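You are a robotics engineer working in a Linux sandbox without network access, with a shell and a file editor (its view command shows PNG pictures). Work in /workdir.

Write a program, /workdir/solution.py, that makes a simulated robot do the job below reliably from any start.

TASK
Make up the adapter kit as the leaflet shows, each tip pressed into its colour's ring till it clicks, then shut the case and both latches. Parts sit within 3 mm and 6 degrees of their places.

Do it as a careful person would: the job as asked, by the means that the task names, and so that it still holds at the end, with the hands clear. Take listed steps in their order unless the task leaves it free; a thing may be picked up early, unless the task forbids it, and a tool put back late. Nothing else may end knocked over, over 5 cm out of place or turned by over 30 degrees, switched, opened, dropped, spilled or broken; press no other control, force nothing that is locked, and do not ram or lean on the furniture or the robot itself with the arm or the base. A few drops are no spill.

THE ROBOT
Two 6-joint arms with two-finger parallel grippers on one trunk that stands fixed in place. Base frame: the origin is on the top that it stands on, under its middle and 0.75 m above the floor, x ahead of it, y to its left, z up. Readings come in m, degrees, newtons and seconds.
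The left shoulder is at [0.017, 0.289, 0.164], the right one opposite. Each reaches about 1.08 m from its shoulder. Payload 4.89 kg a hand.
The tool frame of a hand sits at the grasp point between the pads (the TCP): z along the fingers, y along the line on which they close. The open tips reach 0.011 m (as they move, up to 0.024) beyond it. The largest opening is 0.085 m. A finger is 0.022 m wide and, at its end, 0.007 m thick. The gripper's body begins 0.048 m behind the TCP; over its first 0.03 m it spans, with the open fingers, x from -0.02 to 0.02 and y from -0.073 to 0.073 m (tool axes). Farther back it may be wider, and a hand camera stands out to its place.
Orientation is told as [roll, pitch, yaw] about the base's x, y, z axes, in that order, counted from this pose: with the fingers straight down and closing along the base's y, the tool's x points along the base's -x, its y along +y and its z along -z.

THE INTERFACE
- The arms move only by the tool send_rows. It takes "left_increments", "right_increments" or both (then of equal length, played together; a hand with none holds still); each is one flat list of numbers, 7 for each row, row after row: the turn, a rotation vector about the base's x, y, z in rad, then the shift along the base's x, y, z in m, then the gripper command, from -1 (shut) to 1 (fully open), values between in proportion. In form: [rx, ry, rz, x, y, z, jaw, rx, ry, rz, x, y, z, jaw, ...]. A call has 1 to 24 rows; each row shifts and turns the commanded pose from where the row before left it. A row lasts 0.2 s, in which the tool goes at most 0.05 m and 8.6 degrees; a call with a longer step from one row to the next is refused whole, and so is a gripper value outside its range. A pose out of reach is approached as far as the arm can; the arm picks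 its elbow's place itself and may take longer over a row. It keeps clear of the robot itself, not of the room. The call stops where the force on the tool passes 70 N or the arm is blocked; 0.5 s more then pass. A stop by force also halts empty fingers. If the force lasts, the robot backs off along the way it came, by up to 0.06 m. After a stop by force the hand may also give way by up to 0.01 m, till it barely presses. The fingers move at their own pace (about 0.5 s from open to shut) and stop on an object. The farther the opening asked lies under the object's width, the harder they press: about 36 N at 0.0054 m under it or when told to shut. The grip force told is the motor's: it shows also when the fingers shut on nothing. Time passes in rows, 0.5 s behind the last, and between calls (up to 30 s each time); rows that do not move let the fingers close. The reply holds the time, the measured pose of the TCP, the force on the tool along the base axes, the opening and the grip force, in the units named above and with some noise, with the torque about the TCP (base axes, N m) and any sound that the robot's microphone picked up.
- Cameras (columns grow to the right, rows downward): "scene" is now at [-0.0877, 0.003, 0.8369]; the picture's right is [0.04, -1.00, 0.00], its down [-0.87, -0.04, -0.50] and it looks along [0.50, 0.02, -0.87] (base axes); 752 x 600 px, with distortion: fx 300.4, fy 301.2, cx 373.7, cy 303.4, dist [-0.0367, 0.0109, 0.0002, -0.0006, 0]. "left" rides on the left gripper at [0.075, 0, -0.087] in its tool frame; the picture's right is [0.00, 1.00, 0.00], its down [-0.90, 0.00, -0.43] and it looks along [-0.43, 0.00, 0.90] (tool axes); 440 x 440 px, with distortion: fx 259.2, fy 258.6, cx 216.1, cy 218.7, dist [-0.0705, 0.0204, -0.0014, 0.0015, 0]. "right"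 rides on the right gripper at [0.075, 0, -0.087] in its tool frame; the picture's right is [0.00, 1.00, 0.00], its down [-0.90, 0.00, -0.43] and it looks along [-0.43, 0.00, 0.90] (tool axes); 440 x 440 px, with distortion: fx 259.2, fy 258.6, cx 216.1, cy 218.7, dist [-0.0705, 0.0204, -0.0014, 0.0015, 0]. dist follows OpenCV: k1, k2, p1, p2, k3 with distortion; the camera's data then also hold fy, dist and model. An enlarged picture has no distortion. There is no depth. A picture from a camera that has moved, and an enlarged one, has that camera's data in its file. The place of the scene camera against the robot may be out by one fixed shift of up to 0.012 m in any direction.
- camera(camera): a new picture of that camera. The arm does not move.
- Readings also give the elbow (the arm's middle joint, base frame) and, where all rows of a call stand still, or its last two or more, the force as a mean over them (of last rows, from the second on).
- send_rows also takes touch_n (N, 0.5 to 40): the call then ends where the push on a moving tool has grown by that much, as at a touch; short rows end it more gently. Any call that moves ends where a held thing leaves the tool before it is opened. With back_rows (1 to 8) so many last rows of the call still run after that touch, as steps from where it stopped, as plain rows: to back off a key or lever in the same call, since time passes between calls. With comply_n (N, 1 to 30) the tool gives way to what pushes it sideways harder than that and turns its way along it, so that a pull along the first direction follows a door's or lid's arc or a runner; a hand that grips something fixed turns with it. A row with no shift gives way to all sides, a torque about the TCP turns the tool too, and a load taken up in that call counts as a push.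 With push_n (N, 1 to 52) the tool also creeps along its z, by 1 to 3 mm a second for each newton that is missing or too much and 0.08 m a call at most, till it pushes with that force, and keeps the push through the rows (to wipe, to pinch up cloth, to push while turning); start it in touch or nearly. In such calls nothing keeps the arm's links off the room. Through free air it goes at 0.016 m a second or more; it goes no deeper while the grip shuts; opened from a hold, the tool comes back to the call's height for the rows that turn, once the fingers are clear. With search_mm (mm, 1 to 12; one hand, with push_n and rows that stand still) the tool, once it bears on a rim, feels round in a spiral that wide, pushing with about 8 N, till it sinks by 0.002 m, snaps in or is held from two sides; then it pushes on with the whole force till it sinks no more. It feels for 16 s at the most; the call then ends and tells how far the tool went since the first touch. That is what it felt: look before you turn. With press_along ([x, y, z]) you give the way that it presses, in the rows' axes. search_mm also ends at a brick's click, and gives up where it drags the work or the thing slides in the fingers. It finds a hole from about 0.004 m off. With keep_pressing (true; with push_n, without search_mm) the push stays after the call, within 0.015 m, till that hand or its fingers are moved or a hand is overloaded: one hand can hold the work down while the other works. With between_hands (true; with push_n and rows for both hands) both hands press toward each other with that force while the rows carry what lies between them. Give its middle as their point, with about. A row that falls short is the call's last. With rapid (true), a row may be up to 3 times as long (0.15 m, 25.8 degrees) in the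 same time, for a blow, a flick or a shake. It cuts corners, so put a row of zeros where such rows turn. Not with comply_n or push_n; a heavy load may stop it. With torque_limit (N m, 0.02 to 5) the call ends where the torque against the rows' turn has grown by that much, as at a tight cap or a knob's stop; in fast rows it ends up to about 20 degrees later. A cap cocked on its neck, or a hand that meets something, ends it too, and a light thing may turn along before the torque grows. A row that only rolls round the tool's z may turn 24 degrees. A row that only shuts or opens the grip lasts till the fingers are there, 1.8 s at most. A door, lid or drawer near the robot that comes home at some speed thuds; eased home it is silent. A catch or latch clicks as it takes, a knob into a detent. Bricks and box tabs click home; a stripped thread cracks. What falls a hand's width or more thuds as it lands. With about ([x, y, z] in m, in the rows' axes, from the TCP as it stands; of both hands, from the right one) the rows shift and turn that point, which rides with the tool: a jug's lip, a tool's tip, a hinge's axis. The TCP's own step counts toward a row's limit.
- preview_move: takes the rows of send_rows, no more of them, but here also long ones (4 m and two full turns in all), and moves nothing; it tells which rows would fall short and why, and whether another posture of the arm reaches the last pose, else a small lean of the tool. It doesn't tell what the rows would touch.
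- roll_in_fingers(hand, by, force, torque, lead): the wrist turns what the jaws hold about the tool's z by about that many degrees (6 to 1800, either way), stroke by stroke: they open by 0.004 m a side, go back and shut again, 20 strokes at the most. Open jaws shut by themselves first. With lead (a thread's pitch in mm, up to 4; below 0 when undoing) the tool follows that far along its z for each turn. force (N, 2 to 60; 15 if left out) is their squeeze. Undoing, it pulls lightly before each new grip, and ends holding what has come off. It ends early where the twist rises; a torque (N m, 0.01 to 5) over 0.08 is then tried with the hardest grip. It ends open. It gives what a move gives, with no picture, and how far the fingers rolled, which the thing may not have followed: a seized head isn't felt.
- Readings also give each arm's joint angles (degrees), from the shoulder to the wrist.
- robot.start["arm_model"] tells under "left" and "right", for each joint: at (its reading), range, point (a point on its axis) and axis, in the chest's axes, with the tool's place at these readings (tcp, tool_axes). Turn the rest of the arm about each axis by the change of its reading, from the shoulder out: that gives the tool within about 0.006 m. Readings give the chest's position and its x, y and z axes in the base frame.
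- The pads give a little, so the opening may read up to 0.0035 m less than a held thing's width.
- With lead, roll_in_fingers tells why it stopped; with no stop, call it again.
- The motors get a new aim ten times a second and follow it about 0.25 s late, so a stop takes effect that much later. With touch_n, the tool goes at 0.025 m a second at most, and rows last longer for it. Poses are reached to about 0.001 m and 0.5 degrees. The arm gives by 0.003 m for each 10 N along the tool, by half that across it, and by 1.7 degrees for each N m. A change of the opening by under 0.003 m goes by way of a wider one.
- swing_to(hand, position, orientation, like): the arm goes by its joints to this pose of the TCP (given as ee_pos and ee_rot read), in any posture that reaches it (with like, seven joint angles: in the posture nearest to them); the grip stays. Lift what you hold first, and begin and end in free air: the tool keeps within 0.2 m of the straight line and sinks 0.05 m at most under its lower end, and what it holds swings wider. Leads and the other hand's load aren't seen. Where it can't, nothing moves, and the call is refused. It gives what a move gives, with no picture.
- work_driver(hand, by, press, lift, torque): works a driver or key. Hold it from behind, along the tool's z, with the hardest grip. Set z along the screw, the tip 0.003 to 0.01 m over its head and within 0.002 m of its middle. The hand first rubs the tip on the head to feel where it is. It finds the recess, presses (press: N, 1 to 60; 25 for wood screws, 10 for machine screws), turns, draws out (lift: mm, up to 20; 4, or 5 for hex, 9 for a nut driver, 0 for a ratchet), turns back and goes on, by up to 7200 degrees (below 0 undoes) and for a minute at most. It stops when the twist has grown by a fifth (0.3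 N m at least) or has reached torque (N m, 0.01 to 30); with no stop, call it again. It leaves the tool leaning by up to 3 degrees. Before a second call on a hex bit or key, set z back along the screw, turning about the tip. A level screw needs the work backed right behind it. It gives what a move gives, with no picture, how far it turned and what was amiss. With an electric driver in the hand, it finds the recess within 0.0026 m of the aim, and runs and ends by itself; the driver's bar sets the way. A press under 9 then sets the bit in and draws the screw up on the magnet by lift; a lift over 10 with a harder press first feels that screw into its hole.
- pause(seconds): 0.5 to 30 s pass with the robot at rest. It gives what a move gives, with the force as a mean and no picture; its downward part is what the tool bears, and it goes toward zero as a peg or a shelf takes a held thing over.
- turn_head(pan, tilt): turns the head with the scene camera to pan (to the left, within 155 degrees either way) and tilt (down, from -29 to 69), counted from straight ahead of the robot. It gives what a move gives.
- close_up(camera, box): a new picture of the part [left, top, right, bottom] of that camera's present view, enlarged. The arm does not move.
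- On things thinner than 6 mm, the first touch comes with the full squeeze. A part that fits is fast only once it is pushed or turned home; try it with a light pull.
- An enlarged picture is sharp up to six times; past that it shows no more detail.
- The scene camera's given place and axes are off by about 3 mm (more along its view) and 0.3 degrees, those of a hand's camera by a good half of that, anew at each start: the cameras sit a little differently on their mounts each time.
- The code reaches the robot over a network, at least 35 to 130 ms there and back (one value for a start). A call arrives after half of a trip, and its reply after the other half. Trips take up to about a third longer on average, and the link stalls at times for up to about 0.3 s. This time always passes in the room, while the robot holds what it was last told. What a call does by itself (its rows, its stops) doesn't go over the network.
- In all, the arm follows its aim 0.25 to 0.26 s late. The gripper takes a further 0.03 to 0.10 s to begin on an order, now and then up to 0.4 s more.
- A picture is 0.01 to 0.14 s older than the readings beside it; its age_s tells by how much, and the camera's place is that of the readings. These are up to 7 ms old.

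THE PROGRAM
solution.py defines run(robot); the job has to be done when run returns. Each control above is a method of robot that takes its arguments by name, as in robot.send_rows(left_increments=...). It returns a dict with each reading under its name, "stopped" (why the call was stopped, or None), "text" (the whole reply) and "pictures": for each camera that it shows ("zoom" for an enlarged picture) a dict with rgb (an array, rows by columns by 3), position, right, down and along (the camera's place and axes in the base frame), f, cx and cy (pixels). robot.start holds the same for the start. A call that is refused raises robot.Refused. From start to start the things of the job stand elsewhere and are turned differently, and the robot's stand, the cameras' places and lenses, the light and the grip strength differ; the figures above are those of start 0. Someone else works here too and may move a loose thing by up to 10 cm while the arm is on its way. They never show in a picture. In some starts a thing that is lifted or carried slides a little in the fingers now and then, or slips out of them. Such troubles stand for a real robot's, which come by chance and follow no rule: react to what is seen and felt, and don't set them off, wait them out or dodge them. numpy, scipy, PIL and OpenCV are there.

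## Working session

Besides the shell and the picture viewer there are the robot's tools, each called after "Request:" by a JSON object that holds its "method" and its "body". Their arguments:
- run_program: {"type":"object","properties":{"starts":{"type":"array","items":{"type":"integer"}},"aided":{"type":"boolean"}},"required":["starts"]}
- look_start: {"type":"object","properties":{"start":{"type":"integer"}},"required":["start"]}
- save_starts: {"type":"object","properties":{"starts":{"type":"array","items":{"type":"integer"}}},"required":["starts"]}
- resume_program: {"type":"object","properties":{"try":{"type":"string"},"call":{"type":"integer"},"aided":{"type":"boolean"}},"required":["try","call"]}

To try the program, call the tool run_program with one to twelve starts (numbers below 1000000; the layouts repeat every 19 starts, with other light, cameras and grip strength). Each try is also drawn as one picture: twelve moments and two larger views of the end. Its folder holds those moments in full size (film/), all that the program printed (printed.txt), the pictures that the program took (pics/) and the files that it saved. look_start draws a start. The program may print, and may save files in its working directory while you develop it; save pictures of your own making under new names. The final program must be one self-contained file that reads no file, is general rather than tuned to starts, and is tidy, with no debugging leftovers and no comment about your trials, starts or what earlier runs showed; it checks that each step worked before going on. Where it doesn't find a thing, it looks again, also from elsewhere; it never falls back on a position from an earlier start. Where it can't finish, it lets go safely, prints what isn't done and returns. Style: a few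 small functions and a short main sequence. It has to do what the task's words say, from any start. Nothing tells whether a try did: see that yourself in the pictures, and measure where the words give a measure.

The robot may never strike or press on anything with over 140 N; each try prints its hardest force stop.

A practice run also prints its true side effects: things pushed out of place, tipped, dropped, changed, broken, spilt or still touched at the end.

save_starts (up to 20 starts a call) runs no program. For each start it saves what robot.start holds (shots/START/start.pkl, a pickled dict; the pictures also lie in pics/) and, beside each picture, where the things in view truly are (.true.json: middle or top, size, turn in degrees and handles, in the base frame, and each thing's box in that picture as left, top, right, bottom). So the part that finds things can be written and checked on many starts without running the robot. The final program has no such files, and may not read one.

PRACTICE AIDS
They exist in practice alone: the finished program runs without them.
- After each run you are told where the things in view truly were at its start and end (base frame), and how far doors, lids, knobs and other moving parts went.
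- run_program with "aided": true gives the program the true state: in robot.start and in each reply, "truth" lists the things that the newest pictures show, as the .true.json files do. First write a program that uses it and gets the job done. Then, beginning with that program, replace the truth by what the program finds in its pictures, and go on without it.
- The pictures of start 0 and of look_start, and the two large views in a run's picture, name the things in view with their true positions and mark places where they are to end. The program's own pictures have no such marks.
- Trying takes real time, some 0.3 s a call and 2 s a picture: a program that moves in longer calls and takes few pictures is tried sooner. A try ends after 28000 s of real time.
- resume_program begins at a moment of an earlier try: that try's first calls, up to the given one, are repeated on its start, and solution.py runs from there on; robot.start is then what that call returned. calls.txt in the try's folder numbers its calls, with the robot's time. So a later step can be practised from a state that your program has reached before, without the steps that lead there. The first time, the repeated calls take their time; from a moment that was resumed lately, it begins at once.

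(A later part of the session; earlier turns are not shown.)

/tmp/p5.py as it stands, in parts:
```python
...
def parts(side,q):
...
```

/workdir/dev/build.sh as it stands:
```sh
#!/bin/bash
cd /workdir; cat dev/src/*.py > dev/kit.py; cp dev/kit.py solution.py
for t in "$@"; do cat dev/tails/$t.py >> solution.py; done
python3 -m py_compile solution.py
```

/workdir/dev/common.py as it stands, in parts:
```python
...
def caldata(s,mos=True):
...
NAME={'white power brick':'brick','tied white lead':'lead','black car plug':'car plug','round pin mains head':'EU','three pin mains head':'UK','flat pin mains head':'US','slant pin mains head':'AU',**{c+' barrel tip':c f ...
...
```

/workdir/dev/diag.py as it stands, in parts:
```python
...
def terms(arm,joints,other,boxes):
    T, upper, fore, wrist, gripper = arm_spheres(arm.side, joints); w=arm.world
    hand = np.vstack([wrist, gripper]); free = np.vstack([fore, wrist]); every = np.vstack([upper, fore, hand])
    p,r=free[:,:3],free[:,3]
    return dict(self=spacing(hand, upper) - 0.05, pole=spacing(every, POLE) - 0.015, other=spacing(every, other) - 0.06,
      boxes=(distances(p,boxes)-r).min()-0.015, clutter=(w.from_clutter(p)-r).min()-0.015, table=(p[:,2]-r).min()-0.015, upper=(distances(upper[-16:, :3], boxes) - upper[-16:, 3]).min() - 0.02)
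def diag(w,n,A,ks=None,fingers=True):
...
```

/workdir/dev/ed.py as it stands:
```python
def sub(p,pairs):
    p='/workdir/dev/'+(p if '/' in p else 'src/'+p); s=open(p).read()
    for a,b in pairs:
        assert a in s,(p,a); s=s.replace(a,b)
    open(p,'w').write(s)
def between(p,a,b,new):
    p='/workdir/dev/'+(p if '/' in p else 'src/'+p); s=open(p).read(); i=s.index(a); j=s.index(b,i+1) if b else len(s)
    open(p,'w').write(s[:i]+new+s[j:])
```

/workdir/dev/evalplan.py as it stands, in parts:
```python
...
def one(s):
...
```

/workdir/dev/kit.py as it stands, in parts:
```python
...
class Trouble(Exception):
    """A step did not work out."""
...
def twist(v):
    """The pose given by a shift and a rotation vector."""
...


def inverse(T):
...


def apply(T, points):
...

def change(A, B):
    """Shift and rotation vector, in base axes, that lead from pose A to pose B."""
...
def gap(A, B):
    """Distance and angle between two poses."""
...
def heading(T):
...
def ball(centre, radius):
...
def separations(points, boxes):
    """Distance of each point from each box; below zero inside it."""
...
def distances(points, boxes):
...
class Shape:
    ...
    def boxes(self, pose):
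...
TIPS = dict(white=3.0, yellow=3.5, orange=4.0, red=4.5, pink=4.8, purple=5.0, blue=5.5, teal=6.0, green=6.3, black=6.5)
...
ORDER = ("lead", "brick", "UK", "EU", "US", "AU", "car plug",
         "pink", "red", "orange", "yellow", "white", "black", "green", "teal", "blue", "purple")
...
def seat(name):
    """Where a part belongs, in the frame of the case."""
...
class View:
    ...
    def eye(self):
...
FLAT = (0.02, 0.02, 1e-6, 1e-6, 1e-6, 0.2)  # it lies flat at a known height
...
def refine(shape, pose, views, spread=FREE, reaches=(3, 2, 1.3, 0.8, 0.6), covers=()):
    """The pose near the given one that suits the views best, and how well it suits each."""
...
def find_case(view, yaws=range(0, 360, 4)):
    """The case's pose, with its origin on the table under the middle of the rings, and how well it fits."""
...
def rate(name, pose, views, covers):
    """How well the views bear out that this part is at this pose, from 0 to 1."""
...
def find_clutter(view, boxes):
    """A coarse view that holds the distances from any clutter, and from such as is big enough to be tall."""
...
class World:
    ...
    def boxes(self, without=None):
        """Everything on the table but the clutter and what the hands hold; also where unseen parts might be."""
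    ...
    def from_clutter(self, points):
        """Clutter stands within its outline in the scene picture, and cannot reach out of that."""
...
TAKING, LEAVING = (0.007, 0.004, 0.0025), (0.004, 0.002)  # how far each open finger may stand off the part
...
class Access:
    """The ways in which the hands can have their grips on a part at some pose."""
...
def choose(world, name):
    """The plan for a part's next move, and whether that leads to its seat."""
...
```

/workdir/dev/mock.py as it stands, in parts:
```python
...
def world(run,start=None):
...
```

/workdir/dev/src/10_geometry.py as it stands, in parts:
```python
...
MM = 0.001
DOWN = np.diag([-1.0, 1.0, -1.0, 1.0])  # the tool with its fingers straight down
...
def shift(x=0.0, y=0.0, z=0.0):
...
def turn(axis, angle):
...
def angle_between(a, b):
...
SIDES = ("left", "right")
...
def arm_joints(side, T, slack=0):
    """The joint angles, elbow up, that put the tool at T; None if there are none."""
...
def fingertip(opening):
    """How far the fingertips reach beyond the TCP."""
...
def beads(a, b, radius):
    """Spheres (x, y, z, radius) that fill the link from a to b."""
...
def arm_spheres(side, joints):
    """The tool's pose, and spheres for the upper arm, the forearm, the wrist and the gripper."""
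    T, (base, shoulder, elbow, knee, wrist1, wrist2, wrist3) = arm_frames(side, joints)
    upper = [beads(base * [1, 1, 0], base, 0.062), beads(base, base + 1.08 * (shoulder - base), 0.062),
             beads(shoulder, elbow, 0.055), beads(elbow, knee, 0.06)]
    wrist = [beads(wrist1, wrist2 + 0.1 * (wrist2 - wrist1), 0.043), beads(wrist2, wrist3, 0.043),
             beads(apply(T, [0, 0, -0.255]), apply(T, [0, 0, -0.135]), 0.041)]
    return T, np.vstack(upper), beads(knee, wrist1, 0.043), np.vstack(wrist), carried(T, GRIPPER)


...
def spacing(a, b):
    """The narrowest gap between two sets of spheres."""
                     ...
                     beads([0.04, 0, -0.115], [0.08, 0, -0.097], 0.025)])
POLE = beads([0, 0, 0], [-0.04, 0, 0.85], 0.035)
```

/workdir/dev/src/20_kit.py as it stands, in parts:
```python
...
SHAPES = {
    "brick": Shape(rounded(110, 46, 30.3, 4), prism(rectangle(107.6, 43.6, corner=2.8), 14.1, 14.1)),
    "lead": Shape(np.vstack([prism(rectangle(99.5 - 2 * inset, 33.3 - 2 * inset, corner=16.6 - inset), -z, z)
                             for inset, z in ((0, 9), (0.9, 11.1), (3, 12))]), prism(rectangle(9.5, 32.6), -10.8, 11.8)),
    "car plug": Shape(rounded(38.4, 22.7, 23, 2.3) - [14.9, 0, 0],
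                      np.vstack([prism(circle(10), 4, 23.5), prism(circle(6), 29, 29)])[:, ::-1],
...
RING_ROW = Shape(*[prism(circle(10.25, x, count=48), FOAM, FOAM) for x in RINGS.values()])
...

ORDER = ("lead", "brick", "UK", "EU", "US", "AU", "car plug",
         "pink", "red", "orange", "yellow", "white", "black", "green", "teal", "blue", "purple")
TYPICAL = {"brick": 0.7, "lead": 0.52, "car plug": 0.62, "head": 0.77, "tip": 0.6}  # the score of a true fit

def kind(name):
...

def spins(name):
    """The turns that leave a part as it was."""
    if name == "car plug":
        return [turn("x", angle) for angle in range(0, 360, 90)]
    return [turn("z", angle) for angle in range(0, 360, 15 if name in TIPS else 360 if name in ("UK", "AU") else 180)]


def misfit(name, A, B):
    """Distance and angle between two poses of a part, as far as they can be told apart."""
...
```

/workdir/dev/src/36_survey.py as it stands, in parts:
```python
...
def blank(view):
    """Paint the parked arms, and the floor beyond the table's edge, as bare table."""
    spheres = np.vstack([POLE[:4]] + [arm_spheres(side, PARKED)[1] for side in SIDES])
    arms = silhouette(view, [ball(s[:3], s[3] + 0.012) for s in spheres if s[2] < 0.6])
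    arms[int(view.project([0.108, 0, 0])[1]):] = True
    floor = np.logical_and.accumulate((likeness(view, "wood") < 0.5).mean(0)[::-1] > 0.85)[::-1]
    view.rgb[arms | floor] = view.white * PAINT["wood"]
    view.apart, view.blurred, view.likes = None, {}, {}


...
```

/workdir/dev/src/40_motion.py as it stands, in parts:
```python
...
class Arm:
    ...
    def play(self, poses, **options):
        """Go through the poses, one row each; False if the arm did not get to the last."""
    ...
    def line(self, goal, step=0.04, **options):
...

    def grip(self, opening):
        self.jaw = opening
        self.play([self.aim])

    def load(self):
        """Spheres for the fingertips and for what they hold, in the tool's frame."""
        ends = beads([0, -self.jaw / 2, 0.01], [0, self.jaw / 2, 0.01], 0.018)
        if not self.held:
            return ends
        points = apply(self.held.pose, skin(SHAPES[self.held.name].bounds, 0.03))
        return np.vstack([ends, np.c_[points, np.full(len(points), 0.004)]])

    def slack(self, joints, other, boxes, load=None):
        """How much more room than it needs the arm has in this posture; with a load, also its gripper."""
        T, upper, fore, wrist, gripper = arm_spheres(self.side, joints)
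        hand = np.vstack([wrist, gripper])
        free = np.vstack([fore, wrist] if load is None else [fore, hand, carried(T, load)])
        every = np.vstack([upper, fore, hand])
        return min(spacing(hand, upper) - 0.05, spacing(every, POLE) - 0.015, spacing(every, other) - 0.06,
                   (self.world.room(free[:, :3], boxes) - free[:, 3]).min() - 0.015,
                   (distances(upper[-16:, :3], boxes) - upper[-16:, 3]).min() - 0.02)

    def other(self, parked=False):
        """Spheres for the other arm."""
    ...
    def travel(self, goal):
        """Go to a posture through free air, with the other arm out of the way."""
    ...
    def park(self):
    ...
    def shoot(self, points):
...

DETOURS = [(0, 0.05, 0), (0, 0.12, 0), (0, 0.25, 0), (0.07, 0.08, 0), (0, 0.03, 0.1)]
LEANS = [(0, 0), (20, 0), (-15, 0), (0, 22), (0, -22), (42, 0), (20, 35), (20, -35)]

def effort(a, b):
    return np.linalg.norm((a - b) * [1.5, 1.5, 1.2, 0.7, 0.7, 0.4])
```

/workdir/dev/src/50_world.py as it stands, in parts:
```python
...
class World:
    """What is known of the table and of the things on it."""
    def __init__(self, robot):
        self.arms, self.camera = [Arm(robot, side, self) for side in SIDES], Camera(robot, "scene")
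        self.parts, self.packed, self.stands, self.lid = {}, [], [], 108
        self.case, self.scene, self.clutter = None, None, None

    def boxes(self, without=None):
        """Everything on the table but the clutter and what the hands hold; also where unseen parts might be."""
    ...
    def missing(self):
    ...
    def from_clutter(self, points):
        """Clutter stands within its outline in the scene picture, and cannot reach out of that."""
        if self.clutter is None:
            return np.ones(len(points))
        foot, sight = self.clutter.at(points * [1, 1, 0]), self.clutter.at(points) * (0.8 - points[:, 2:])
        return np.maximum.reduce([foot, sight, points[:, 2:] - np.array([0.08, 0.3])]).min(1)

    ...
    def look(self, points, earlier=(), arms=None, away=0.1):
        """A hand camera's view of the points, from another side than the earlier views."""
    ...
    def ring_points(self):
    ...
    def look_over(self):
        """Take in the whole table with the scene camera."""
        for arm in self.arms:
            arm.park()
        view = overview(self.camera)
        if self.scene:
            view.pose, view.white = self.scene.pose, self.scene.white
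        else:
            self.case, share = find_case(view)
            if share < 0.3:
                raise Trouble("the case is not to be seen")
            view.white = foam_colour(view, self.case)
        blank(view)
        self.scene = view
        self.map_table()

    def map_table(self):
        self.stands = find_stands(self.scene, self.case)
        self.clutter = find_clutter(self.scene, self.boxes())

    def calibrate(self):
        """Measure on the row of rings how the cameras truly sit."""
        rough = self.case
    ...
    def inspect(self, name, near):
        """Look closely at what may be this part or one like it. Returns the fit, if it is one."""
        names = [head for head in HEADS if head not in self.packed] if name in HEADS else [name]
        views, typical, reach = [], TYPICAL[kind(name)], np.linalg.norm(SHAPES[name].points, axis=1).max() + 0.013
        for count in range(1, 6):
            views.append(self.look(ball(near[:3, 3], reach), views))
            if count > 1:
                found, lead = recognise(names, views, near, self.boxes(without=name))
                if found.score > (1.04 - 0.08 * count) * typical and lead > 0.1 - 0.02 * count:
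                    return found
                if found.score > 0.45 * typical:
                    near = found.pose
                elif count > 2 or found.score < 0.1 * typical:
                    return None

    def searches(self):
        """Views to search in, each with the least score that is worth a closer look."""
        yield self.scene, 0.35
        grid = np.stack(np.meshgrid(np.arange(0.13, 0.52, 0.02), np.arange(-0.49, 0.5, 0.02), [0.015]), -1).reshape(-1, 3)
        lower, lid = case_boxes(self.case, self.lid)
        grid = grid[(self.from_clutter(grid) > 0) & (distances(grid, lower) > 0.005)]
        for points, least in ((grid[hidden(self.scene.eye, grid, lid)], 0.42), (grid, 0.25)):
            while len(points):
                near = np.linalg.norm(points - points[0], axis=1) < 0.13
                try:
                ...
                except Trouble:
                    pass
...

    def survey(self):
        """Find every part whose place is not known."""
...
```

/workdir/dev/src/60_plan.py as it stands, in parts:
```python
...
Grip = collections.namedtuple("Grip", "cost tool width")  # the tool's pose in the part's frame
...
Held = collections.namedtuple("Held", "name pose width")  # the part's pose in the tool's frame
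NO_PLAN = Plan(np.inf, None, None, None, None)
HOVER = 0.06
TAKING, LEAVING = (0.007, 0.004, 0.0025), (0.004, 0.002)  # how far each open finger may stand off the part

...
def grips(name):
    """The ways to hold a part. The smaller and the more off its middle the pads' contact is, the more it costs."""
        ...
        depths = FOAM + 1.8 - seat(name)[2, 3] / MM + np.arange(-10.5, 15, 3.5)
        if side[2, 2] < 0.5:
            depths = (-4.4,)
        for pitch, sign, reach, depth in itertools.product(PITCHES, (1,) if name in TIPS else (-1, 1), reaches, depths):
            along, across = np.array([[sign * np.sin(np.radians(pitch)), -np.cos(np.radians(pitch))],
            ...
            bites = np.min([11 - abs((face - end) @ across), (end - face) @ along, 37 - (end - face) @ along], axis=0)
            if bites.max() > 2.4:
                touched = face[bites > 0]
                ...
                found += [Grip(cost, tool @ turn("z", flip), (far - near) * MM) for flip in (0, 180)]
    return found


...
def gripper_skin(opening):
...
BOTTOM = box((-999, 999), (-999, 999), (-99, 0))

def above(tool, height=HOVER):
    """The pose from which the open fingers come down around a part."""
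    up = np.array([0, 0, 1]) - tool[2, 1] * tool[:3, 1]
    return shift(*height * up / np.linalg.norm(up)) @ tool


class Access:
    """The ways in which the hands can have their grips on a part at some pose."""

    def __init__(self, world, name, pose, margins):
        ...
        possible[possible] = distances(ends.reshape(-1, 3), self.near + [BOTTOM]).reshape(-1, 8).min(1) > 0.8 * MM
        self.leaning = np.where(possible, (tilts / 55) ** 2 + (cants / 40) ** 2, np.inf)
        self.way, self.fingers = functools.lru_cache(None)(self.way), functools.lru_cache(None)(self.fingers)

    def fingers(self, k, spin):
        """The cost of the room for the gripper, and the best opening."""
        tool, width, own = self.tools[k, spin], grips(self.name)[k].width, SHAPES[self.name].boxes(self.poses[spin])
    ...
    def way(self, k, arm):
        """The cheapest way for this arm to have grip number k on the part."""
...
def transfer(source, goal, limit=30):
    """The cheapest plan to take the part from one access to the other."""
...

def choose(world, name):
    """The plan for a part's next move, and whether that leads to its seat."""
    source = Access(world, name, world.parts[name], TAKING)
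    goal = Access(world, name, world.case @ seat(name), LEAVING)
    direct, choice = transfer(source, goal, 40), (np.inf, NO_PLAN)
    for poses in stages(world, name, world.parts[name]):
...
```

View /workdir/out/o.png

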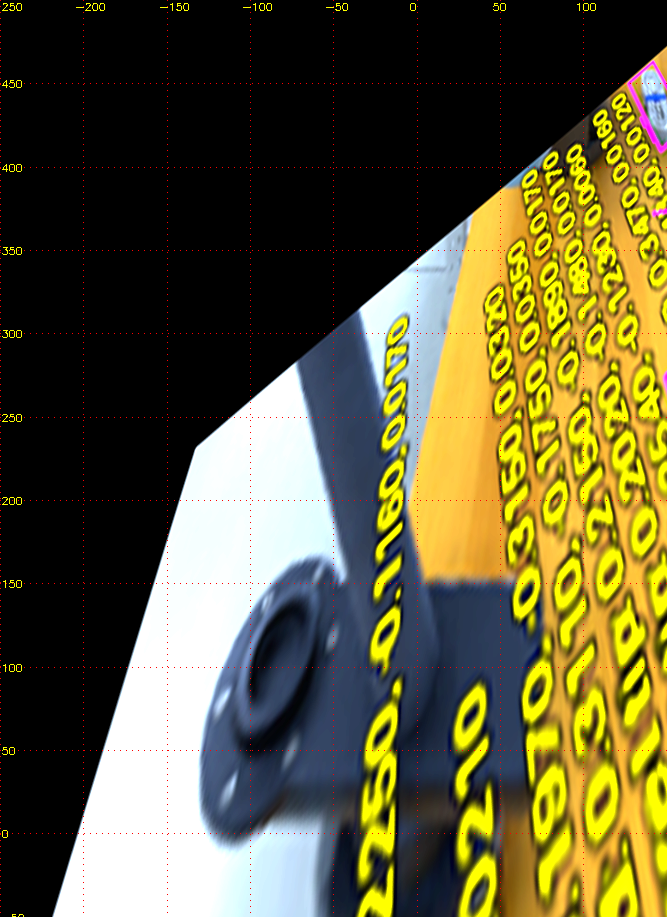

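```bash
cd /workdir/dev; export OMP_NUM_THREADS=1; python3 - <<'E'
from ed import *
sub('10_geometry.py',[("POLE = beads([0, 0, 0], [-0.04, 0, 0.85], 0.035)","TRUNK = np.vstack([beads([-0.05, 0, 0.04], [0.05, 0, 0.04], 0.05), beads([0, 0, 0.07], [-0.15, 0, 0.75], 0.028)])"),
("upper = [beads(base * [1, 1, 0], base, 0.062),","upper = [beads(base * [1, 1, 0], base * [1, 1, 0.2], 0.078), beads(base * [1, 1, 0.4], base, 0.062),\n            ")])
sub('36_survey.py',[("POLE[:4]","TRUNK[:4]")])
sub('40_motion.py',[("spacing(hand, upper) - 0.05, spacing(every, POLE) - 0.015, spacing(every, other) - 0.06","spacing(hand, upper) - 0.036, spacing(every, TRUNK) - 0.012, spacing(every, other) - 0.038")])
sub('./diag.py',[("- 0.05, pole=spacing(every, POLE) - 0.015, other=spacing(every, other) - 0.06","- 0.036, pole=spacing(every, TRUNK) - 0.012, other=spacing(every, other) - 0.038")])
between('60_plan.py',"            if bites.max() > 2.4:","    return found",'''            for cant in (0,) if name in TIPS or pitch > 45 else (0, -19, 19):
                slant = np.sin(np.radians(cant))
                bite, width = bites.max() - abs(slant) * (far - near) / 2, (far - near + bites.max() * abs(slant)) * MM
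                if bite > 2.4:
                    touched = face[bites > 0]
                    spread, lever = np.sqrt(touched.var(0).sum()), touched[:, 0].mean()
                    cost = (4 / bite) ** 2 + (4 / spread) ** 2 + (lever / (spread + 3)) ** 2 + abs(cant) / 2
                    tool = side @ shift(end[0] * MM, (near + far) / 2 * MM, end[1] * MM) @ turn("y", -sign * pitch)
                    tool = tool @ turn("x", cant) @ shift(0, bite * slant / 2 * MM, fingertip(width)) @ DOWN
                    found += [Grip(cost, tool @ turn("z", flip), width) for flip in (0, 180)]
''')
sub('60_plan.py',[("(far - near + bites.max() * abs(slant)) * MM","round(far - near + bites.max() * abs(slant), 1) * MM")])
E
./build.sh; cat > /tmp/p7.py <<'E'
import sys,re; sys.path.insert(0,'/workdir/dev')
from diag import *
w=world('off/5',5); res=[]
for f,sides in (('025_start5',None),('014_start14','right')):
  for r in pickle.load(open(f'/workdir/runs/{f}/selfcol.pkl','rb')):
    side,A,B,t=r if sides is None else (sides,*r)
    m=re.search(r'row (\d+) \(row \d+: ([^;]*); short by ([\d.]+) m and ([\d.]+)',t)
    if not m or m[1]!=('5' if sides is None else '4') or 'meet' not in m[2]: continue
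    d=float(m[3]); v=A[:3,3]-B[:3,3]; E=shift(*v/np.linalg.norm(v)*d)@B; q=arm_joints(side,E)
    if q is None: continue
    arm=w.arms[SIDES.index(side)]; T=terms(arm,q,arm.other(True),w.boxes()); T={k:T[k] for k in ('self','pole','other')}; k=min(T,key=T.get)
    res.append((round(T[k]*1000),k,m[2][-9:],round(q[2]),np.round(E[:3,3],2).tolist(),round(angle_between(E[:3,2],[0,0,-1]))))
res.sort(reverse=True); print(len(res),np.percentile([r[0] for r in res],[5,25,50,75,90,95]))
for r in res[:22]: print(r)
E
python3 /tmp/p7.py
```

```text
391 [-37. -25. -18. -11.  -1.  17.]
(99, 'other', 'other arm', 93, [0.28, 0.21, 0.04], 0)
(95, 'other', 'other arm', 83, [0.27, 0.19, 0.1], 15)
(92, 'other', 'other arm', 77, [0.26, 0.22, 0.04], 15)
(87, 'pole', 'other arm', 100, [0.25, 0.17, 0.2], 30)
(86, 'other', 'other arm', 86, [0.3, 0.24, 0.04], 15)
(77, 'other', 'other arm', 97, [0.23, 0.2, 0.04], 0)
(73, 'pole', 'other arm', 73, [0.31, 0.2, 0.04], 30)
(70, 'other', 'other arm', 84, [0.22, 0.22, 0.2], 0)
(67, 'other', 'other arm', 92, [0.2, 0.07, 0.2], 30)
(63, 'other', 'other arm', 76, [0.21, 0.18, 0.2], 15)
(61, 'other', 'other arm', 81, [0.16, 0.1, 0.04], 45)
(58, 'other', 'other arm', 91, [0.21, 0.17, 0.04], 15)
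(55, 'other', 'other arm', 106, [0.29, 0.04, 0.04], 45)
(53, 'other', 'other arm', 90, [0.18, 0.18, 0.04], 30)
(50, 'other', 'other arm', 68, [0.19, 0.13, 0.1], 45)
(41, 'other', 'other arm', 89, [0.11, 0.09, 0.04], 45)
(39, 'other', 'other arm', 99, [0.15, 0.14, 0.2], 0)
(35, 'pole', 'other arm', 98, [0.11, 0.02, 0.2], 30)
(23, 'other', 'other arm', 95, [0.28, 0.19, 0.3], 30)
(19, 'other', 'other arm', 79, [0.18, 0.2, 0.3], 15)
(15, 'other', 'other arm', 81, [0.08, 0.08, 0.3], 30)
(10, 'other', 'other arm', 89, [0.15, 0.05, 0.3], 15)
```

```bash
cd /workdir/dev; export OMP_NUM_THREADS=1; sed -i "s/ or 'meet' not in m\[2\]: continue/ or 'meet' not in m[2] or (sides and 'other' in m[2]): continue/; s/res\[:22\]/res[:16]/" /tmp/p7.py; python3 /tmp/p7.py; cat > /tmp/p8.py <<'E'
import sys; sys.path.insert(0,'/workdir/dev')
from mock import *
for s in range(19):
    D=caldata(s); TR={NAME[k]:t for k,t in D['truth'].items() if k in NAME}; w=world(f'off/{s}',s)
    for n in ORDER:
        t=TR.get(n); tilt=angle_between(w.parts[n][:3,2],[0,0,1])
        if t is None: print(s,n,'no truth')
        elif abs(t['tilt']-tilt)>4 or (n in TIPS and tilt>45 and s<2): print(s,n,t['tilt'],round(tilt),t['yaw'],np.round(t['centre'],3),np.round(w.parts[n][:3,2],2),t.get('size'))
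E
python3 /tmp/p8.py
```

```text
367 [-37. -25. -19. -12.  -5.  -2.]
(5, 'self', "ot's body", 155, [0.26, -0.39, 0.04], 30)
(3, 'other', 'other arm', 112, [0.09, -0.24, 0.04], 30)
(2, 'self', "ot's body", 150, [0.17, -0.38, 0.04], 45)
(2, 'other', 'other arm', 92, [0.15, -0.24, 0.04], 0)
(1, 'other', 'other arm', 99, [0.11, -0.24, 0.04], 15)
(1, 'other', 'other arm', 94, [0.13, -0.22, 0.1], 0)
(1, 'other', "ot's body", 102, [0.11, -0.31, 0.04], 45)
(1, 'other', "ot's body", 101, [0.11, -0.3, 0.04], 45)
(0, 'self', "ot's body", 131, [0.15, -0.22, 0.2], 45)
(0, 'other', 'other arm', 98, [0.07, -0.21, 0.04], 30)
(0, 'other', 'other arm', 95, [0.13, -0.22, 0.1], 0)
(0, 'other', 'other arm', 88, [0.15, -0.26, 0.04], 0)
(-1, 'self', "ot's body", 155, [0.25, -0.37, 0.1], 0)
(-1, 'self', "ot's body", 150, [0.14, -0.32, 0.04], 45)
(-1, 'self', "ot's body", 131, [0.25, -0.44, 0.2], 45)
(-1, 'other', 'other arm', 92, [0.14, -0.24, 0.04], 0)
0 white 90 90 62.0 [ 0.381 -0.402  0.006] [ 0.88 -0.47 -0.  ] [0.012, 0.012, 0.033]
0 black 90 90 99.0 [0.149 0.056 0.006] [-0.99 -0.16 -0.  ] [0.012, 0.012, 0.033]
1 white 90 90 -68.0 [ 0.171 -0.074  0.006] [-0.93 -0.38  0.  ] [0.012, 0.012, 0.033]
1 black no truth
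1 purple 90 90 -88.0 [ 0.156 -0.236  0.006] [-1.   -0.03  0.  ] [0.012, 0.012, 0.033]
2 AU 28 0 -67.0 [ 0.453 -0.178  0.027] [0. 0. 1.] [0.038, 0.034, 0.037]
2 black no truth
4 black no truth
6 EU 29 0 -30.0 [ 0.464 -0.321  0.031] [0. 0. 1.] [0.038, 0.034, 0.049]
7 AU 90 0 -97.0 [ 0.471 -0.345  0.017] [0. 0. 1.] [0.038, 0.034, 0.037]
7 black no truth
7 green no truth
8 UK 31 0 80.0 [ 0.461 -0.244  0.027] [0. 0. 1.] [0.038, 0.034, 0.042]
8 EU 24 0 -123.0 [ 0.458 -0.314  0.033] [0. 0. 1.] [0.038, 0.034, 0.049]
9 AU 31 0 -69.0 [ 0.451 -0.211  0.028] [0. 0. 1.] [0.038, 0.034, 0.037]
9 black no truth
9 green 90 0 176.0 [ 0.395 -0.11   0.006] [0. 0. 1.] [0.012, 0.012, 0.033]
10 black no truth
11 black no truth
12 black no truth
13 black no truth
17 black no truth
```

```bash
cd /workdir/dev; export OMP_NUM_THREADS=1; cat > /tmp/p9.py <<'E'
import sys; sys.path.insert(0,'/workdir/dev')
from diag import *
for sg in (90,-90):
    w=world('off/9',9); n='green'; w.parts[n]=shift(0.395,-0.11,0.006)@turn('z',176+sg)@turn('y',90)@shift(z=0.005)
    for m in ORDER[:ORDER.index(n)]: w.parts[m]=w.case@seat(m); w.packed.append(m)
    print(np.round(apply(inverse(w.case),w.parts[n][:3,3])*1000),np.round(apply(inverse(w.stands[0]),w.parts[n][:3,3])*1000))
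    diag(w,n,Access(w,n,w.parts[n],TAKING)); p,d=choose(w,n); print(p.cost,d)
E
python3 /tmp/p9.py; python3 evalplan.py 5 13 16 0
```

```text
[-162.  208.    6.] [-135.   62.    6.]
   left 94 ik 94 fingers 0 []
   right 94 ik 94 fingers 0 []
inf False
[-160.  198.    6.] [-145.   63.    6.]
   left 144 ik 144 fingers 0 []
   right 144 ik 144 fingers 0 []
inf False
5 18s NO lead/0 4s; NO white/90 4s
13 26s STAGE lead/0 r 12.2+2.4+1.3 p19 6s; lead/0 l 0.6+0.6+1.5 p0 0s; EU/27 r 4.9+1.5+2.6 p45 1s; STAGE car plug/0 l 0.6+2.0+1.0 p75 2s; car plug/90 l 1.2+0.6+1.7 p0 0s; STAGE white/90 r 4.7+7.7+2.9 p145 3s; white/90 l 3.2+4.2+2.5 p30 1s
0 20s STAGE EU/24 l 0.4+2.3+0.9 p10 1s; EU/0 l 1.1+0.6+1.6 p0 0s; STAGE white/90 r 0.9+1.7+1.7 p90 1s; white/90 r 3.2+3.3+1.6 p30 1s; STAGE black/90 r 0.9+1.8+1.7 p90 2s; black/90 l 2.7+2.1+3.4 p60 1s
16 30s NO brick/0 7s; STAGE US/0 l 0.4+2.0+0.9 p10 2s; US/0 l 1.1+0.6+1.6 p0 0s; STAGE AU/0 r 0.4+1.3+0.8 p0 1s; AU/0 l 1.1+0.6+1.5 p0 0s; STAGE car plug/0 r 0.4+1.7+0.9 p0 1s; car plug/0 l 1.2+0.6+1.7 p0 0s; STAGE pink/90 l 2.9+2.0+0.8 p90 3s; pink/90 l 3.2+3.3+1.2 p30 1s; STAGE white/90 l 1.2+2.0+1.8 p105 2s; white/90 r 3.2+3.3+1.6 p30 1s
```

```bash
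cd /workdir/dev; export OMP_NUM_THREADS=1; python3 - <<'E'
from ed import *
sub('60_plan.py',[("""        if side[2, 2] < 0.5:
            depths = (-4.4,)
""","""        signs = (-1, 1)
        if name in TIPS:
            depths, signs = ((-4.4,), signs) if side[2, 2] < 0.5 else (depths, (1,))
"""),("(1,) if name in TIPS else (-1, 1), reaches","signs, reaches")])
E
./build.sh; python3 /tmp/p9.py; python3 diag.py 5:lead 16:brick; cat > /tmp/p10.py <<'E'
import sys; sys.path.insert(0,'/workdir/dev')
from diag import *
w=world('off/16',16); n='brick'
print([round(float(w.from_clutter(np.array([[x,0.433,z]]))[0])*1000) for z in (0.01,0.06,0.12) for x in (0.44,0.45,0.46,0.47)])
A=Access(w,n,w.parts[n],TAKING); res=[]
for k,sp in np.argwhere(np.isfinite(A.leaning)):
    g=grips(n)[k]; p=apply(A.tools[k,sp],gripper_skin(g.width+0.005)); c=w.from_clutter(p)
    res.append((round(c.min()*1000,1),round(distances(p,A.near+[BOTTOM]).min()*1000,1),round(g.cost,1),np.round(A.tools[k,sp][:3,2],2).tolist(),np.round(gripper_skin(g.width+0.005)[c.argmin()]*1000).tolist()))
for r in sorted(res,reverse=True)[:6]: print(r)
E
python3 /tmp/p10.py
```

```text
[-162.  208.    6.] [-135.   62.    6.]
   left 94 ik 94 fingers 0 []
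   right 94 ik 94 fingers 0 []
inf False
[-160.  198.    6.] [-145.   63.    6.]
   left 144 ik 144 fingers 0 []
   right 144 ik 144 fingers 0 []
inf False
5 lead [206. 434.  12.] -85 [0. 0. 1.]
   left 1860 ik 230 fingers 130 [(-5, 'self', 48), (-7, 'self', 35), (-9, 'self', 27), (-12, 'self', 21), (-25, 'self', 60)]
   right 1860 ik 1180 fingers 758 [(-14, 'other', 21), (-15, 'other', 48), (-16, 'other', 35), (-16, 'other', 27), (-16, 'other', 19)]
16 brick [423. 433.  15.] -92 [0. 0. 1.]
   left 2304 ik 2180 fingers 0 []
   right 2304 ik 952 fingers 0 []
[34, 23, 13, 3, 34, 23, 13, 3, 34, 23, 13, 3]
(np.float64(4.0), np.float64(-1.8), np.float64(11.5), [0.3, -0.68, -0.67], [18.0, 71.0, -46.0])
(np.float64(4.0), np.float64(-1.8), np.float64(11.5), [0.3, -0.68, -0.67], [18.0, 71.0, -46.0])
(np.float64(4.0), np.float64(-1.8), np.float64(11.5), [0.3, -0.68, -0.67], [-18.0, -71.0, -46.0])
(np.float64(4.0), np.float64(-1.8), np.float64(11.5), [0.3, -0.68, -0.67], [-18.0, -71.0, -46.0])
(np.float64(2.2), np.float64(-1.7), np.float64(11.3), [0.3, -0.68, -0.67], [18.0, -71.0, -40.0])
(np.float64(2.2), np.float64(-1.7), np.float64(11.3), [0.3, -0.68, -0.67], [18.0, -71.0, -40.0])
```

```bash
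cd /workdir/dev; export OMP_NUM_THREADS=1; cat > /tmp/p10.py <<'E'
import sys; sys.path.insert(0,'/workdir/dev')
from diag import *
def pareto(w,n,m=0.0025):
  A=Access(w,n,w.parts[n],TAKING); res=[]
  for k,sp in np.argwhere(np.isfinite(A.leaning)):
    g=grips(n)[k]; sk=gripper_skin(g.width+2*m); p=apply(A.tools[k,sp],sk); c=w.from_clutter(p); S=separations(p,A.near+[BOTTOM]); b,i=np.unravel_index(S.argmin(),S.shape)
    res.append((round(min(c.min()-0.002,S.min())*1000,1),round(c.min()*1000,1),round(S.min()*1000,1),round(g.cost,1),round(g.width*1000),np.round(A.tools[k,sp][:3,2],2).tolist(),np.round(sk[c.argmin()]*1000).tolist(),'box',int(b),np.round(p[i]*1000).tolist()))
  for r in sorted(res,reverse=True)[:24:4]: print(str(r).replace('np.float64',''))
w=world('off/16',16); pareto(w,'brick'); print(np.round(apply(inverse(w.stands[1]),w.parts['brick'][:3,3])*1000))
for sg in (90,-90):
    w=world('off/9',9); n='green'; w.parts[n]=shift(0.395,-0.11,0.006)@turn('z',176+sg)@turn('y',90)@shift(z=0.005)
    for m in ORDER[:ORDER.index(n)]: w.parts[m]=w.case@seat(m); w.packed.append(m)
    pareto(w,n); print()
E
python3 /tmp/p10.py
```

```text
((-1.3), (1.3), (-1.3), (11.9), 49, [0.34, 0.31, -0.89], [18.0, 71.0, -40.0], 'box', 8, [383.0, 436.0, 8.0])
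((-1.4), (1.1), (-1.4), (11.7), 49, [0.34, 0.31, -0.89], [18.0, -71.0, -46.0], 'box', 8, [383.0, 430.0, 8.0])
((-1.4), (0.8), (-1.4), (11.7), 50, [0.33, 0.15, -0.93], [18.0, 71.0, -40.0], 'box', 8, [382.0, 424.0, 7.0])
((-1.5), (1.3), (-1.5), (12.7), 50, [0.33, 0.15, -0.93], [18.0, 71.0, -40.0], 'box', 8, [382.0, 418.0, 7.0])
((-1.5), (0.5), (-0.3), (22.8), 50, [0.35, 0.66, -0.67], [18.0, 71.0, -40.0], 'box', 8, [387.0, 469.0, 12.0])
((-1.5), (0.5), (-1.4), (11.4), 50, [0.33, 0.15, -0.93], [18.0, 71.0, -40.0], 'box', 8, [383.0, 428.0, 7.0])
[-148.  -51.   15.]
((-2.2), (48.5), (-2.2), (4.5), 12, [0.03, 0.5, -0.87], [-20.0, -66.0, -53.0], 'box', 5, [369.0, -145.0, 127.0])
((-2.7), (15.0), (-2.7), (3.2), 12, [-0.26, 0.02, -0.97], [20.0, 66.0, -95.0], 'box', 5, [376.0, -112.0, 72.0])
((-2.9), (48.5), (-2.9), (4.5), 12, [0.03, 0.5, -0.87], [20.0, 66.0, -53.0], 'box', 5, [376.0, -113.0, 128.0])
((-2.9), (39.0), (-2.9), (0.9), 12, [0.0, 0.0, -1.0], [-20.0, -66.0, -95.0], 'box', 5, [378.0, -106.0, 79.0])
((-2.9), (12.8), (-2.9), (2.9), 12, [-0.26, 0.02, -0.97], [-20.0, -66.0, -95.0], 'box', 5, [377.0, -108.0, 24.0])
((-3.0), (44.9), (-3.0), (1.7), 12, [0.02, 0.26, -0.97], [-20.0, -66.0, -53.0], 'box', 5, [369.0, -140.0, 179.0])

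((-2.8), (13.0), (-2.8), (3.4), 12, [-0.26, 0.02, -0.97], [20.0, 66.0, -95.0], 'box', 5, [377.0, -109.0, 24.0])
((-2.9), (44.2), (-2.9), (1.6), 12, [0.02, 0.26, -0.97], [20.0, 66.0, -53.0], 'box', 5, [376.0, -112.0, 43.0])
((-2.9), (10.9), (-2.9), (3.0), 12, [-0.26, 0.02, -0.97], [20.0, 66.0, -95.0], 'box', 5, [379.0, -102.0, 16.0])
((-3.3), (39.0), (-3.3), (3.4), 12, [0.0, -0.0, -1.0], [20.0, 66.0, -95.0], 'box', 4, [377.0, -105.0, 15.0])
((-3.3), (30.0), (-3.3), (4.5), 12, [-0.03, -0.5, -0.87], [20.0, 66.0, -84.0], 'box', 4, [382.0, -83.0, 23.0])
((-3.4), (37.8), (-3.4), (0.9), 12, [0.0, -0.0, -1.0], [20.0, 66.0, -95.0], 'box', 4, [374.0, -102.0, 16.0])
```

```bash
cd /workdir/dev; export OMP_NUM_THREADS=1
python3 - <<'E'
from ed import *
sub('20_kit.py',[('''ORDER = ("lead", "brick", "UK", "EU", "US", "AU", "car plug",
         "pink", "red", "orange", "yellow", "white", "black", "green", "teal", "blue", "purple")
''','''LEAFLET = (("lead", "brick"), ("UK", "EU"), ("US", "AU"), ("car plug",),
           ("pink", "red", "orange", "yellow", "white"), ("black", "green", "teal", "blue", "purple"))
ORDER = sum(LEAFLET, ())
'''),('''def spins(name):''','''def around(name, pose):
    """Points that frame a part in a picture."""
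    return ball(pose[:3, 3], np.linalg.norm(SHAPES[name].points, axis=1).max() + 0.013)


def spins(name):''')])
open('src/20_kit.py','a').write('''

def alike(name, A, B, distance, angle):
    return np.less(misfit(name, A, B), (distance * MM, angle)).all()
''')
sub('40_motion.py',[("""        return min(spacing(hand, upper) - 0.036, spacing(every, TRUNK) - 0.012, spacing(every, other) - 0.038,
""","""        return min(min(spacing(hand, upper) - 0.036, spacing(every, other) - 0.038) + self.world.daring,
                   spacing(every, TRUNK) - 0.012,
"""),
('''    def grip(self, opening):''','''    def lower(self, goal, force, slow=8, beyond=0):
        """Come down on the goal, slowly for the last mm, till something is touched. Returns the height left."""
        self.line(above(goal, 0.035))
        heights = np.r_[np.arange(30, slow, -5), np.linspace(slow, -beyond, int((slow + beyond) / 1.5) + 1)]
        self.play([above(goal, height * MM) for height in heights], touch_n=force)
        return self.pose[2, 3] - goal[2, 3]

    def rise(self):
        self.line(above(self.aim), step=0.02)

    def grip(self, opening):'''),
('''def effort(a, b):''','''def above(tool, height=HOVER):
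    """The pose from which the open fingers come down around a part."""
    up = np.array([0, 0, 1]) - tool[2, 1] * tool[:3, 1]
    return shift(*height * up / np.linalg.norm(up)) @ tool


def effort(a, b):'''),("DETOURS = [","HOVER = 0.06\nDETOURS = [")])
between('60_plan.py',"def above(","class Access",'')
sub('60_plan.py',[("HOVER = 0.06\n",""),
("""        self.leaning = np.where(possible, (tilts / 55) ** 2 + (cants / 40) ** 2, np.inf)
""","""        self.leaning = np.where(possible, (tilts / 55) ** 2 + (cants / 40) ** 2, np.inf)
        for tool in world.failures:
            if gap(tool, pose)[0] < 0.05:
                self.leaning += 4 * (abs((self.tools * tool).sum(2))[..., 1:3].min(-1) > 0.97)
"""),
('''def choose(world, name):
    """The plan for a part's next move, and whether that leads to its seat."""''','''def choose(world, name, aside=False):
    """The plan for a part's next move, and whether that leads to its seat."""'''),
("direct, choice = transfer(source, goal, 40), (np.inf, NO_PLAN)","direct, choice = NO_PLAN if aside else transfer(source, goal, 40), (np.inf, NO_PLAN)")])
open('src/60_plan.py','a').write('''

def moves(world, names):
    """Possible next moves toward packing one of these parts: of its own, of a part in its way, or a daring one."""
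    world.daring = 0
    for name in names:
        yield name, *choose(world, name)
    boxes = [b for name in names for b in SHAPES[name].boxes(world.parts[name])]
    gaps = {name: distances(pose[None, :3, 3], boxes)[0] for name, pose in world.parts.items()}
    for name in sorted(set(gaps) - {*names, *world.packed}, key=gaps.get):
        if gaps[name] < 0.045:
            yield name, *choose(world, name, aside=True)
    world.daring = 0.012
    for name in names:
        yield name, *choose(world, name)
''')
sub('50_world.py',[("""        self.case, self.scene, self.clutter = None, None, None
""","""        self.case, self.scene, self.clutter = None, None, None
        self.failures, self.daring = [], 0  # tool poses that did not work; how much of the safety margins to give up
"""),
("np.array([0.08, 0.3])]).min(1)","np.array([0.08, 0.3])]).min(1) + self.daring"),
("""            view.pose, view.white = self.scene.pose, self.scene.white
""","""            view.pose, view.white = self.scene.pose, self.scene.white
            case, share = find_case(view)
            if share > 0.3 and gap(case, self.case)[0] > 3 * MM:
                self.move_case(case)
"""),
("""    def map_table(self):""","""    def move_case(self, case):
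        for name in self.packed:
            self.parts[name] = case @ inverse(self.case) @ self.parts[name]
        self.case = case

    def measure_case(self):
        \"\"\"Find the case again, which may have been moved.\"\"\"
        for _ in range(2):
            views = []
            for _ in range(2):
                views.append(self.look(self.ring_points(), views, away=0.13))
            start, _ = find_case(views[0], heading(self.case) + np.arange(-12, 13, 3))
            case, shares = refine(RING_ROW, start, views, FLAT, covers=self.boxes())
            if min(shares) > 0.4:
                return self.move_case(case)
            self.look_over()
        raise Trouble("the case is not to be seen")

    def map_table(self):"""),
("""        views, typical, reach = [], TYPICAL[kind(name)], np.linalg.norm(SHAPES[name].points, axis=1).max() + 0.013
""","""        views, typical = [], TYPICAL[kind(name)]
"""),("ball(near[:3, 3], reach)","around(name, near)"),
("""    def searches(self):""","""    def shows(self, view, name, spread):
        \"\"\"Whether the view shows the part where it is believed to be, though it might have moved by this spread.\"\"\"
        covers = self.boxes(without=name)
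        pose, _ = refine(SHAPES[name], self.parts[name], [view], spread, covers=covers)
        return rate(name, pose, [view], covers) > 0.45 * TYPICAL[kind(name)] and alike(name, pose, self.parts[name], 1.5, 4)

    def relocate(self, name):
        \"\"\"Measure anew where a part is, or count it as missing.\"\"\"
        found = self.inspect(name, self.parts[name])
        del self.parts[name]
        if found:
            self.parts[found.name] = found.pose

    def searches(self):"""),
("""                self.clutter = find_clutter(self.scene, self.boxes())
                return
        raise Trouble("not found: " + ", ".join(self.missing()))
""","""                break
        self.clutter = find_clutter(self.scene, self.boxes())
""")])
open('src/70_steps.py','w').write('''

# ---------------------------------------------------------------- packing

SLIDING = (0.0007, 0.0007, 0.004, 0.04, 0.04, 0.015)  # how a part may be off in the fingers, or in its seat


def take(world, name, plan):
    """Pick a part up."""
    arm, part, width = plan.arm, plan.pick.part, plan.grip.width
    tool, arm.jaw = part @ plan.grip.tool, plan.pick.opening
    arm.travel(plan.pick.joints)
    if not world.shows(arm.shoot(around(name, part)), name, FLAT):
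        world.relocate(name)
        if name not in world.parts or not alike(name, world.parts[name], part, 1.5, 4):
            raise Trouble("the %s has moved" % name)
        arm.travel(plan.pick.joints)
    if arm.lower(tool, 3) < 2.5 * MM:
        arm.grip(0)
        if 0.88 * width - 2 * MM < arm.opening < width + 2 * MM:
            miss = change(np.eye(4), inverse(tool) @ arm.pose) * [1, 0, 1, 0, 1, 0]  # the pads set the rest right
            arm.held = Held(name, inverse(plan.grip.tool @ twist(miss)), arm.opening)
            del world.parts[name]
            return arm.rise()
    world.failures.append(tool)
    arm.grip(plan.pick.opening)
    arm.rise()
    world.relocate(name)
    raise Trouble("the fingers did not get hold of the %s" % name)


def carry(arm, joints):
    """Take what the hand holds to a posture."""
    if arm.holds():
        arm.travel(joints)
    if not arm.holds():
        raise Trouble("a part has slipped out of the fingers")


def let_go(world, arm, opening):
    world.parts[arm.held.name], arm.held = arm.pose @ arm.held.pose, None
    arm.grip(opening)
    arm.rise()


def set_down(world, arm, way):
    """Set the held part down outside the case."""
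    name = arm.held.name
    carry(arm, way.joints)
    arm.lower(way.part @ inverse(arm.held.pose), 2.5, slow=10, beyond=3)
    let_go(world, arm, way.opening)
    world.relocate(name)


def line_up(world, arm, way):
    """Bring the held part over its seat, and see how it sits in the fingers. Returns the tool's goal."""
    name, place = arm.held.name, inverse(world.case) @ way.part
    carry(arm, way.joints)
    held = arm.pose @ arm.held.pose
    view = arm.shoot(np.vstack([world.ring_points(), around(name, held)]))
    case, (share,) = refine(RING_ROW, world.case, [view], FLAT, covers=world.boxes() + SHAPES[name].boxes(held))
    if share < 0.4 or gap(case @ place, way.part)[0] > 0.8 * MM:
        world.measure_case()
        if gap(world.case @ place, way.part)[0] > 8 * MM:
            raise Trouble("the case has moved")
        carry(arm, way.joints)
        view = arm.shoot(around(name, arm.pose @ arm.held.pose))
    held = arm.pose @ arm.held.pose
    seen, _ = refine(SHAPES[name], held, [view], SLIDING, (5, 3, 2, 1.3, 0.8, 0.6))
    if not alike(name, seen, held, 1, 2) and rate(name, seen, [view], []) > 1.2 * rate(name, held, [view], []):
        arm.held = arm.held._replace(pose=inverse(arm.pose) @ seen)
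    return world.case @ place @ inverse(arm.held.pose)


def press_in(arm, goal):
    """Lower the held part into its pocket, or press it into its ring. True if it went home."""
    def home():
        return arm.holds() and ("snap" in arm.heard or arm.pose[2, 3] < goal[2, 3] + 1.5 * MM)

    arm.lower(goal, 10 if arm.held.name in TIPS else 6, slow=14, beyond=3)
    if arm.holds() and not home():
        arm.play([arm.aim], push_n=10, search_mm=3, press_along=[0, 0, -1])
        arm.aim = arm.pose
    return home()


def seat_part(world, arm, way):
    """Put the held part in its place in the case."""
    name, place = arm.held.name, inverse(world.case) @ way.part
    for _ in range(2):
        if press_in(arm, line_up(world, arm, way._replace(part=world.case @ place))):
            let_go(world, arm, way.opening)
            world.parts[name] = world.case @ place
            return check(world, name, arm.shoot(around(name, world.parts[name])))
        arm.rise()
    world.failures.append(way.part @ inverse(arm.held.pose) if arm.held else np.eye(4))
    raise Trouble("the %s does not go in" % name)


def check(world, name, view):
    """Count the part as packed if it is seen to be in its place."""
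    world.packed = [other for other in world.packed if other != name]
    if not world.shows(view, name, SLIDING):
        world.measure_case()
        world.relocate(name)
    if name in world.parts and alike(name, world.parts[name], world.case @ seat(name), 2, 5):
        world.packed.append(name)


def move_part(world, names):
    """Make the next move toward packing one of these parts."""
    if world.missing():
        world.look_over()
        world.survey()
    possible = (move for move in moves(world, [name for name in names if name in world.parts]) if move[1].arm)
    name, plan, seated = next(possible, (None, None, None))
    if not plan:
        raise Trouble("there is no way to get at: " + ", ".join(names))
    take(world, name, plan)
    try:
        (seat_part if seated else set_down)(world, plan.arm, plan.put)
    finally:
        if plan.arm.holds():
            set_down(world, plan.arm, plan.pick)


def pack(world, names):
    """Pack the parts of one step of the leaflet."""
    for _ in range(6 + 3 * len(names)):
        todo = [name for name in names if name not in world.packed]
        if not todo:
            return
        try:
            move_part(world, todo)
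        except Trouble as trouble:
            print(trouble)
    raise Trouble("could not pack: " + ", ".join(todo))


# ---------------------------------------------------------------- shutting the case

def stroke(world, path, places):
    """Bring shut fingers over the start of a path of (y, z) in the case's frame, at one of these places along it.

    Returns the arm and the tool's poses.
    """
    options, boxes = [], world.boxes()
    for arm, x, yaw in itertools.product(world.arms, places, (-90, 90)):
        poses = [world.case @ shift(x * MM, y * MM, z * MM + fingertip(0)) @ turn("z", yaw) @ DOWN for y, z in path]
        joints = [arm_joints(arm.side, T) for T in [above(poses[0])] + poses]
        if all(q is not None for q in joints) and np.ptp(joints, axis=0)[5] < 120:
            slack = min(arm.slack(q, arm.other(parked=True), boxes) for q in joints)
            options.append((effort(joints[0], arm.joints) + abs(x) + 20000 * max(0.03 - slack, 0), arm, poses, joints[0]))
    if not options:
        raise Trouble("the case is out of reach")
    _, arm, poses, joints = min(options, key=lambda option: option[0])
    arm.jaw = 0
    arm.travel(joints)
    return arm, poses


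def shut_lid(world):
    """Tip the lid forward from behind, and ease it down."""
    path = []
    for angle in (108, *range(100, 9, -6)):
        c, s = np.cos(np.radians(angle)), np.sin(np.radians(angle))
        out, up = (180, 75) if angle > 100 else (180, 55) if angle > 45 else (170, 44 + 11 * s)
        path.append((166.5 - out * c + up * s, 22 + out * s + up * c))
    arm, poses = stroke(world, path + [(0, LID_TOP)], (0, -50, 50, -100, 100))
    if arm.lower(poses[0], 3) < 5 * MM and arm.play(poses[1:-1]):
        world.lid = 0
        height = arm.lower(poses[-1], 8, beyond=3)
        arm.rise()
        if abs(height) < 2 * MM:
            return
    raise Trouble("the lid is not shut")


def shut_latch(world, x):
    """Swing a latch up with the fingertips, and push it home till it clicks."""
    angles = np.radians(np.arange(80, 19, -5))
    path = np.c_[-48.5 - 30.5 * np.sin(angles), 3.2 + 24.4 * (np.cos(angles) - 0.17)]
    arm, poses = stroke(world, [path[0] - [4, 0], *path, *(path[-1] + [1.5 * k, 0] for k in range(1, 9))], (x,))
    clicked = False
    if arm.lower(poses[0], 3) < 2 * MM:
        for part in [poses[1:-8]] + [[pose] for pose in poses[-8:]]:
            arm.play(part)
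            clicked = "click" in arm.heard
            if clicked:
                break
    arm.line(shift(*-0.008 * world.case[:3, 1]) @ arm.aim)
    arm.rise()
    if not clicked:
        raise Trouble("a latch is not shut")


LID_TOP = 63.5


def run(robot):
    world = World(robot)
    try:
        world.look_over()
        world.calibrate()
        world.survey()
        for names in LEAFLET:
            pack(world, names)
        shut_lid(world)
        for x in (-80, 80):
            shut_latch(world, x)
    except Trouble as trouble:
        print("Not done:", trouble)
    for arm in world.arms:
        arm.park()
''')
sub('40_motion.py',[('''    def load(self):''','''    def holds(self):
        if self.held and self.opening < 0.75 * self.held.width:
            self.held = None
        return bool(self.held)

    def load(self):''')])
E
./build.sh; python3 evalplan.py 1; cat replay.py
```

```text
1 23s STAGE AU/34 r 1.6+2.8+1.4 p45 3s; AU/0 l 1.1+0.6+1.5 p0 0s; car plug/0 l 4.5+2.6+2.2 p30 1s; STAGE white/90 r 1.4+2.8+1.7 p90 3s; white/90 r 3.2+3.2+1.6 p30 1s; STAGE purple/90 l 1.0+2.1+1.7 p90 3s; purple/90 l 2.3+4.4+1.7 p20 1s
"python3 replay.py RUN [own]: replays a recorded run offline with the present solution.py (or the run's own)"
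import sys,pickle,glob,cv2,numpy as np
class Diverged(BaseException): pass
class Fake:
    offline=1
    class Refused(Exception): pass
    def __init__(s,run,tol=2e-3,until=None): s.start,s.calls=pickle.load(open(glob.glob(f'/workdir/runs/{run}/**/tape.pkl',recursive=True)[0],'rb')); s.k=0; s.tol=tol; s.until=until
    def __getattr__(s,n):
        def f(**k):
            if s.k>=len(s.calls) or s.k==s.until: raise Diverged('end of tape')
            m,a,r=s.calls[s.k]; s.k+=1
            if m!=n or set(a)!=set(k) or any('incr' in x and np.abs(np.reshape(a[x],(-1,7))[:,:6].sum(0)-np.reshape(k[x],(-1,7))[:,:6].sum(0)).max()>s.tol for x in a): raise Diverged(f'call {s.k}: {m} vs {n}')
            r=dict(r); r['pictures']={c:dict(p,rgb=cv2.imdecode(p['rgb'],1)) for c,p in r['pictures'].items()}; return r
        return f
def load(run,own=True):
    g={'__name__':'sol'}; p=f'/workdir/runs/{run}/solution.py' if own else '/workdir/solution.py'; exec(compile(open(p).read(),p,'exec'),g); return g
def go(g,run,quiet=False,**k):
    if quiet: g['say']=lambda *a:None
    try: g['run'](Fake(run,**k))
    except Diverged as e: print('stop:',e)
    return g['W'][-1]
if __name__=='__main__': go(load(sys.argv[1],len(sys.argv)>2),sys.argv[1])
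```

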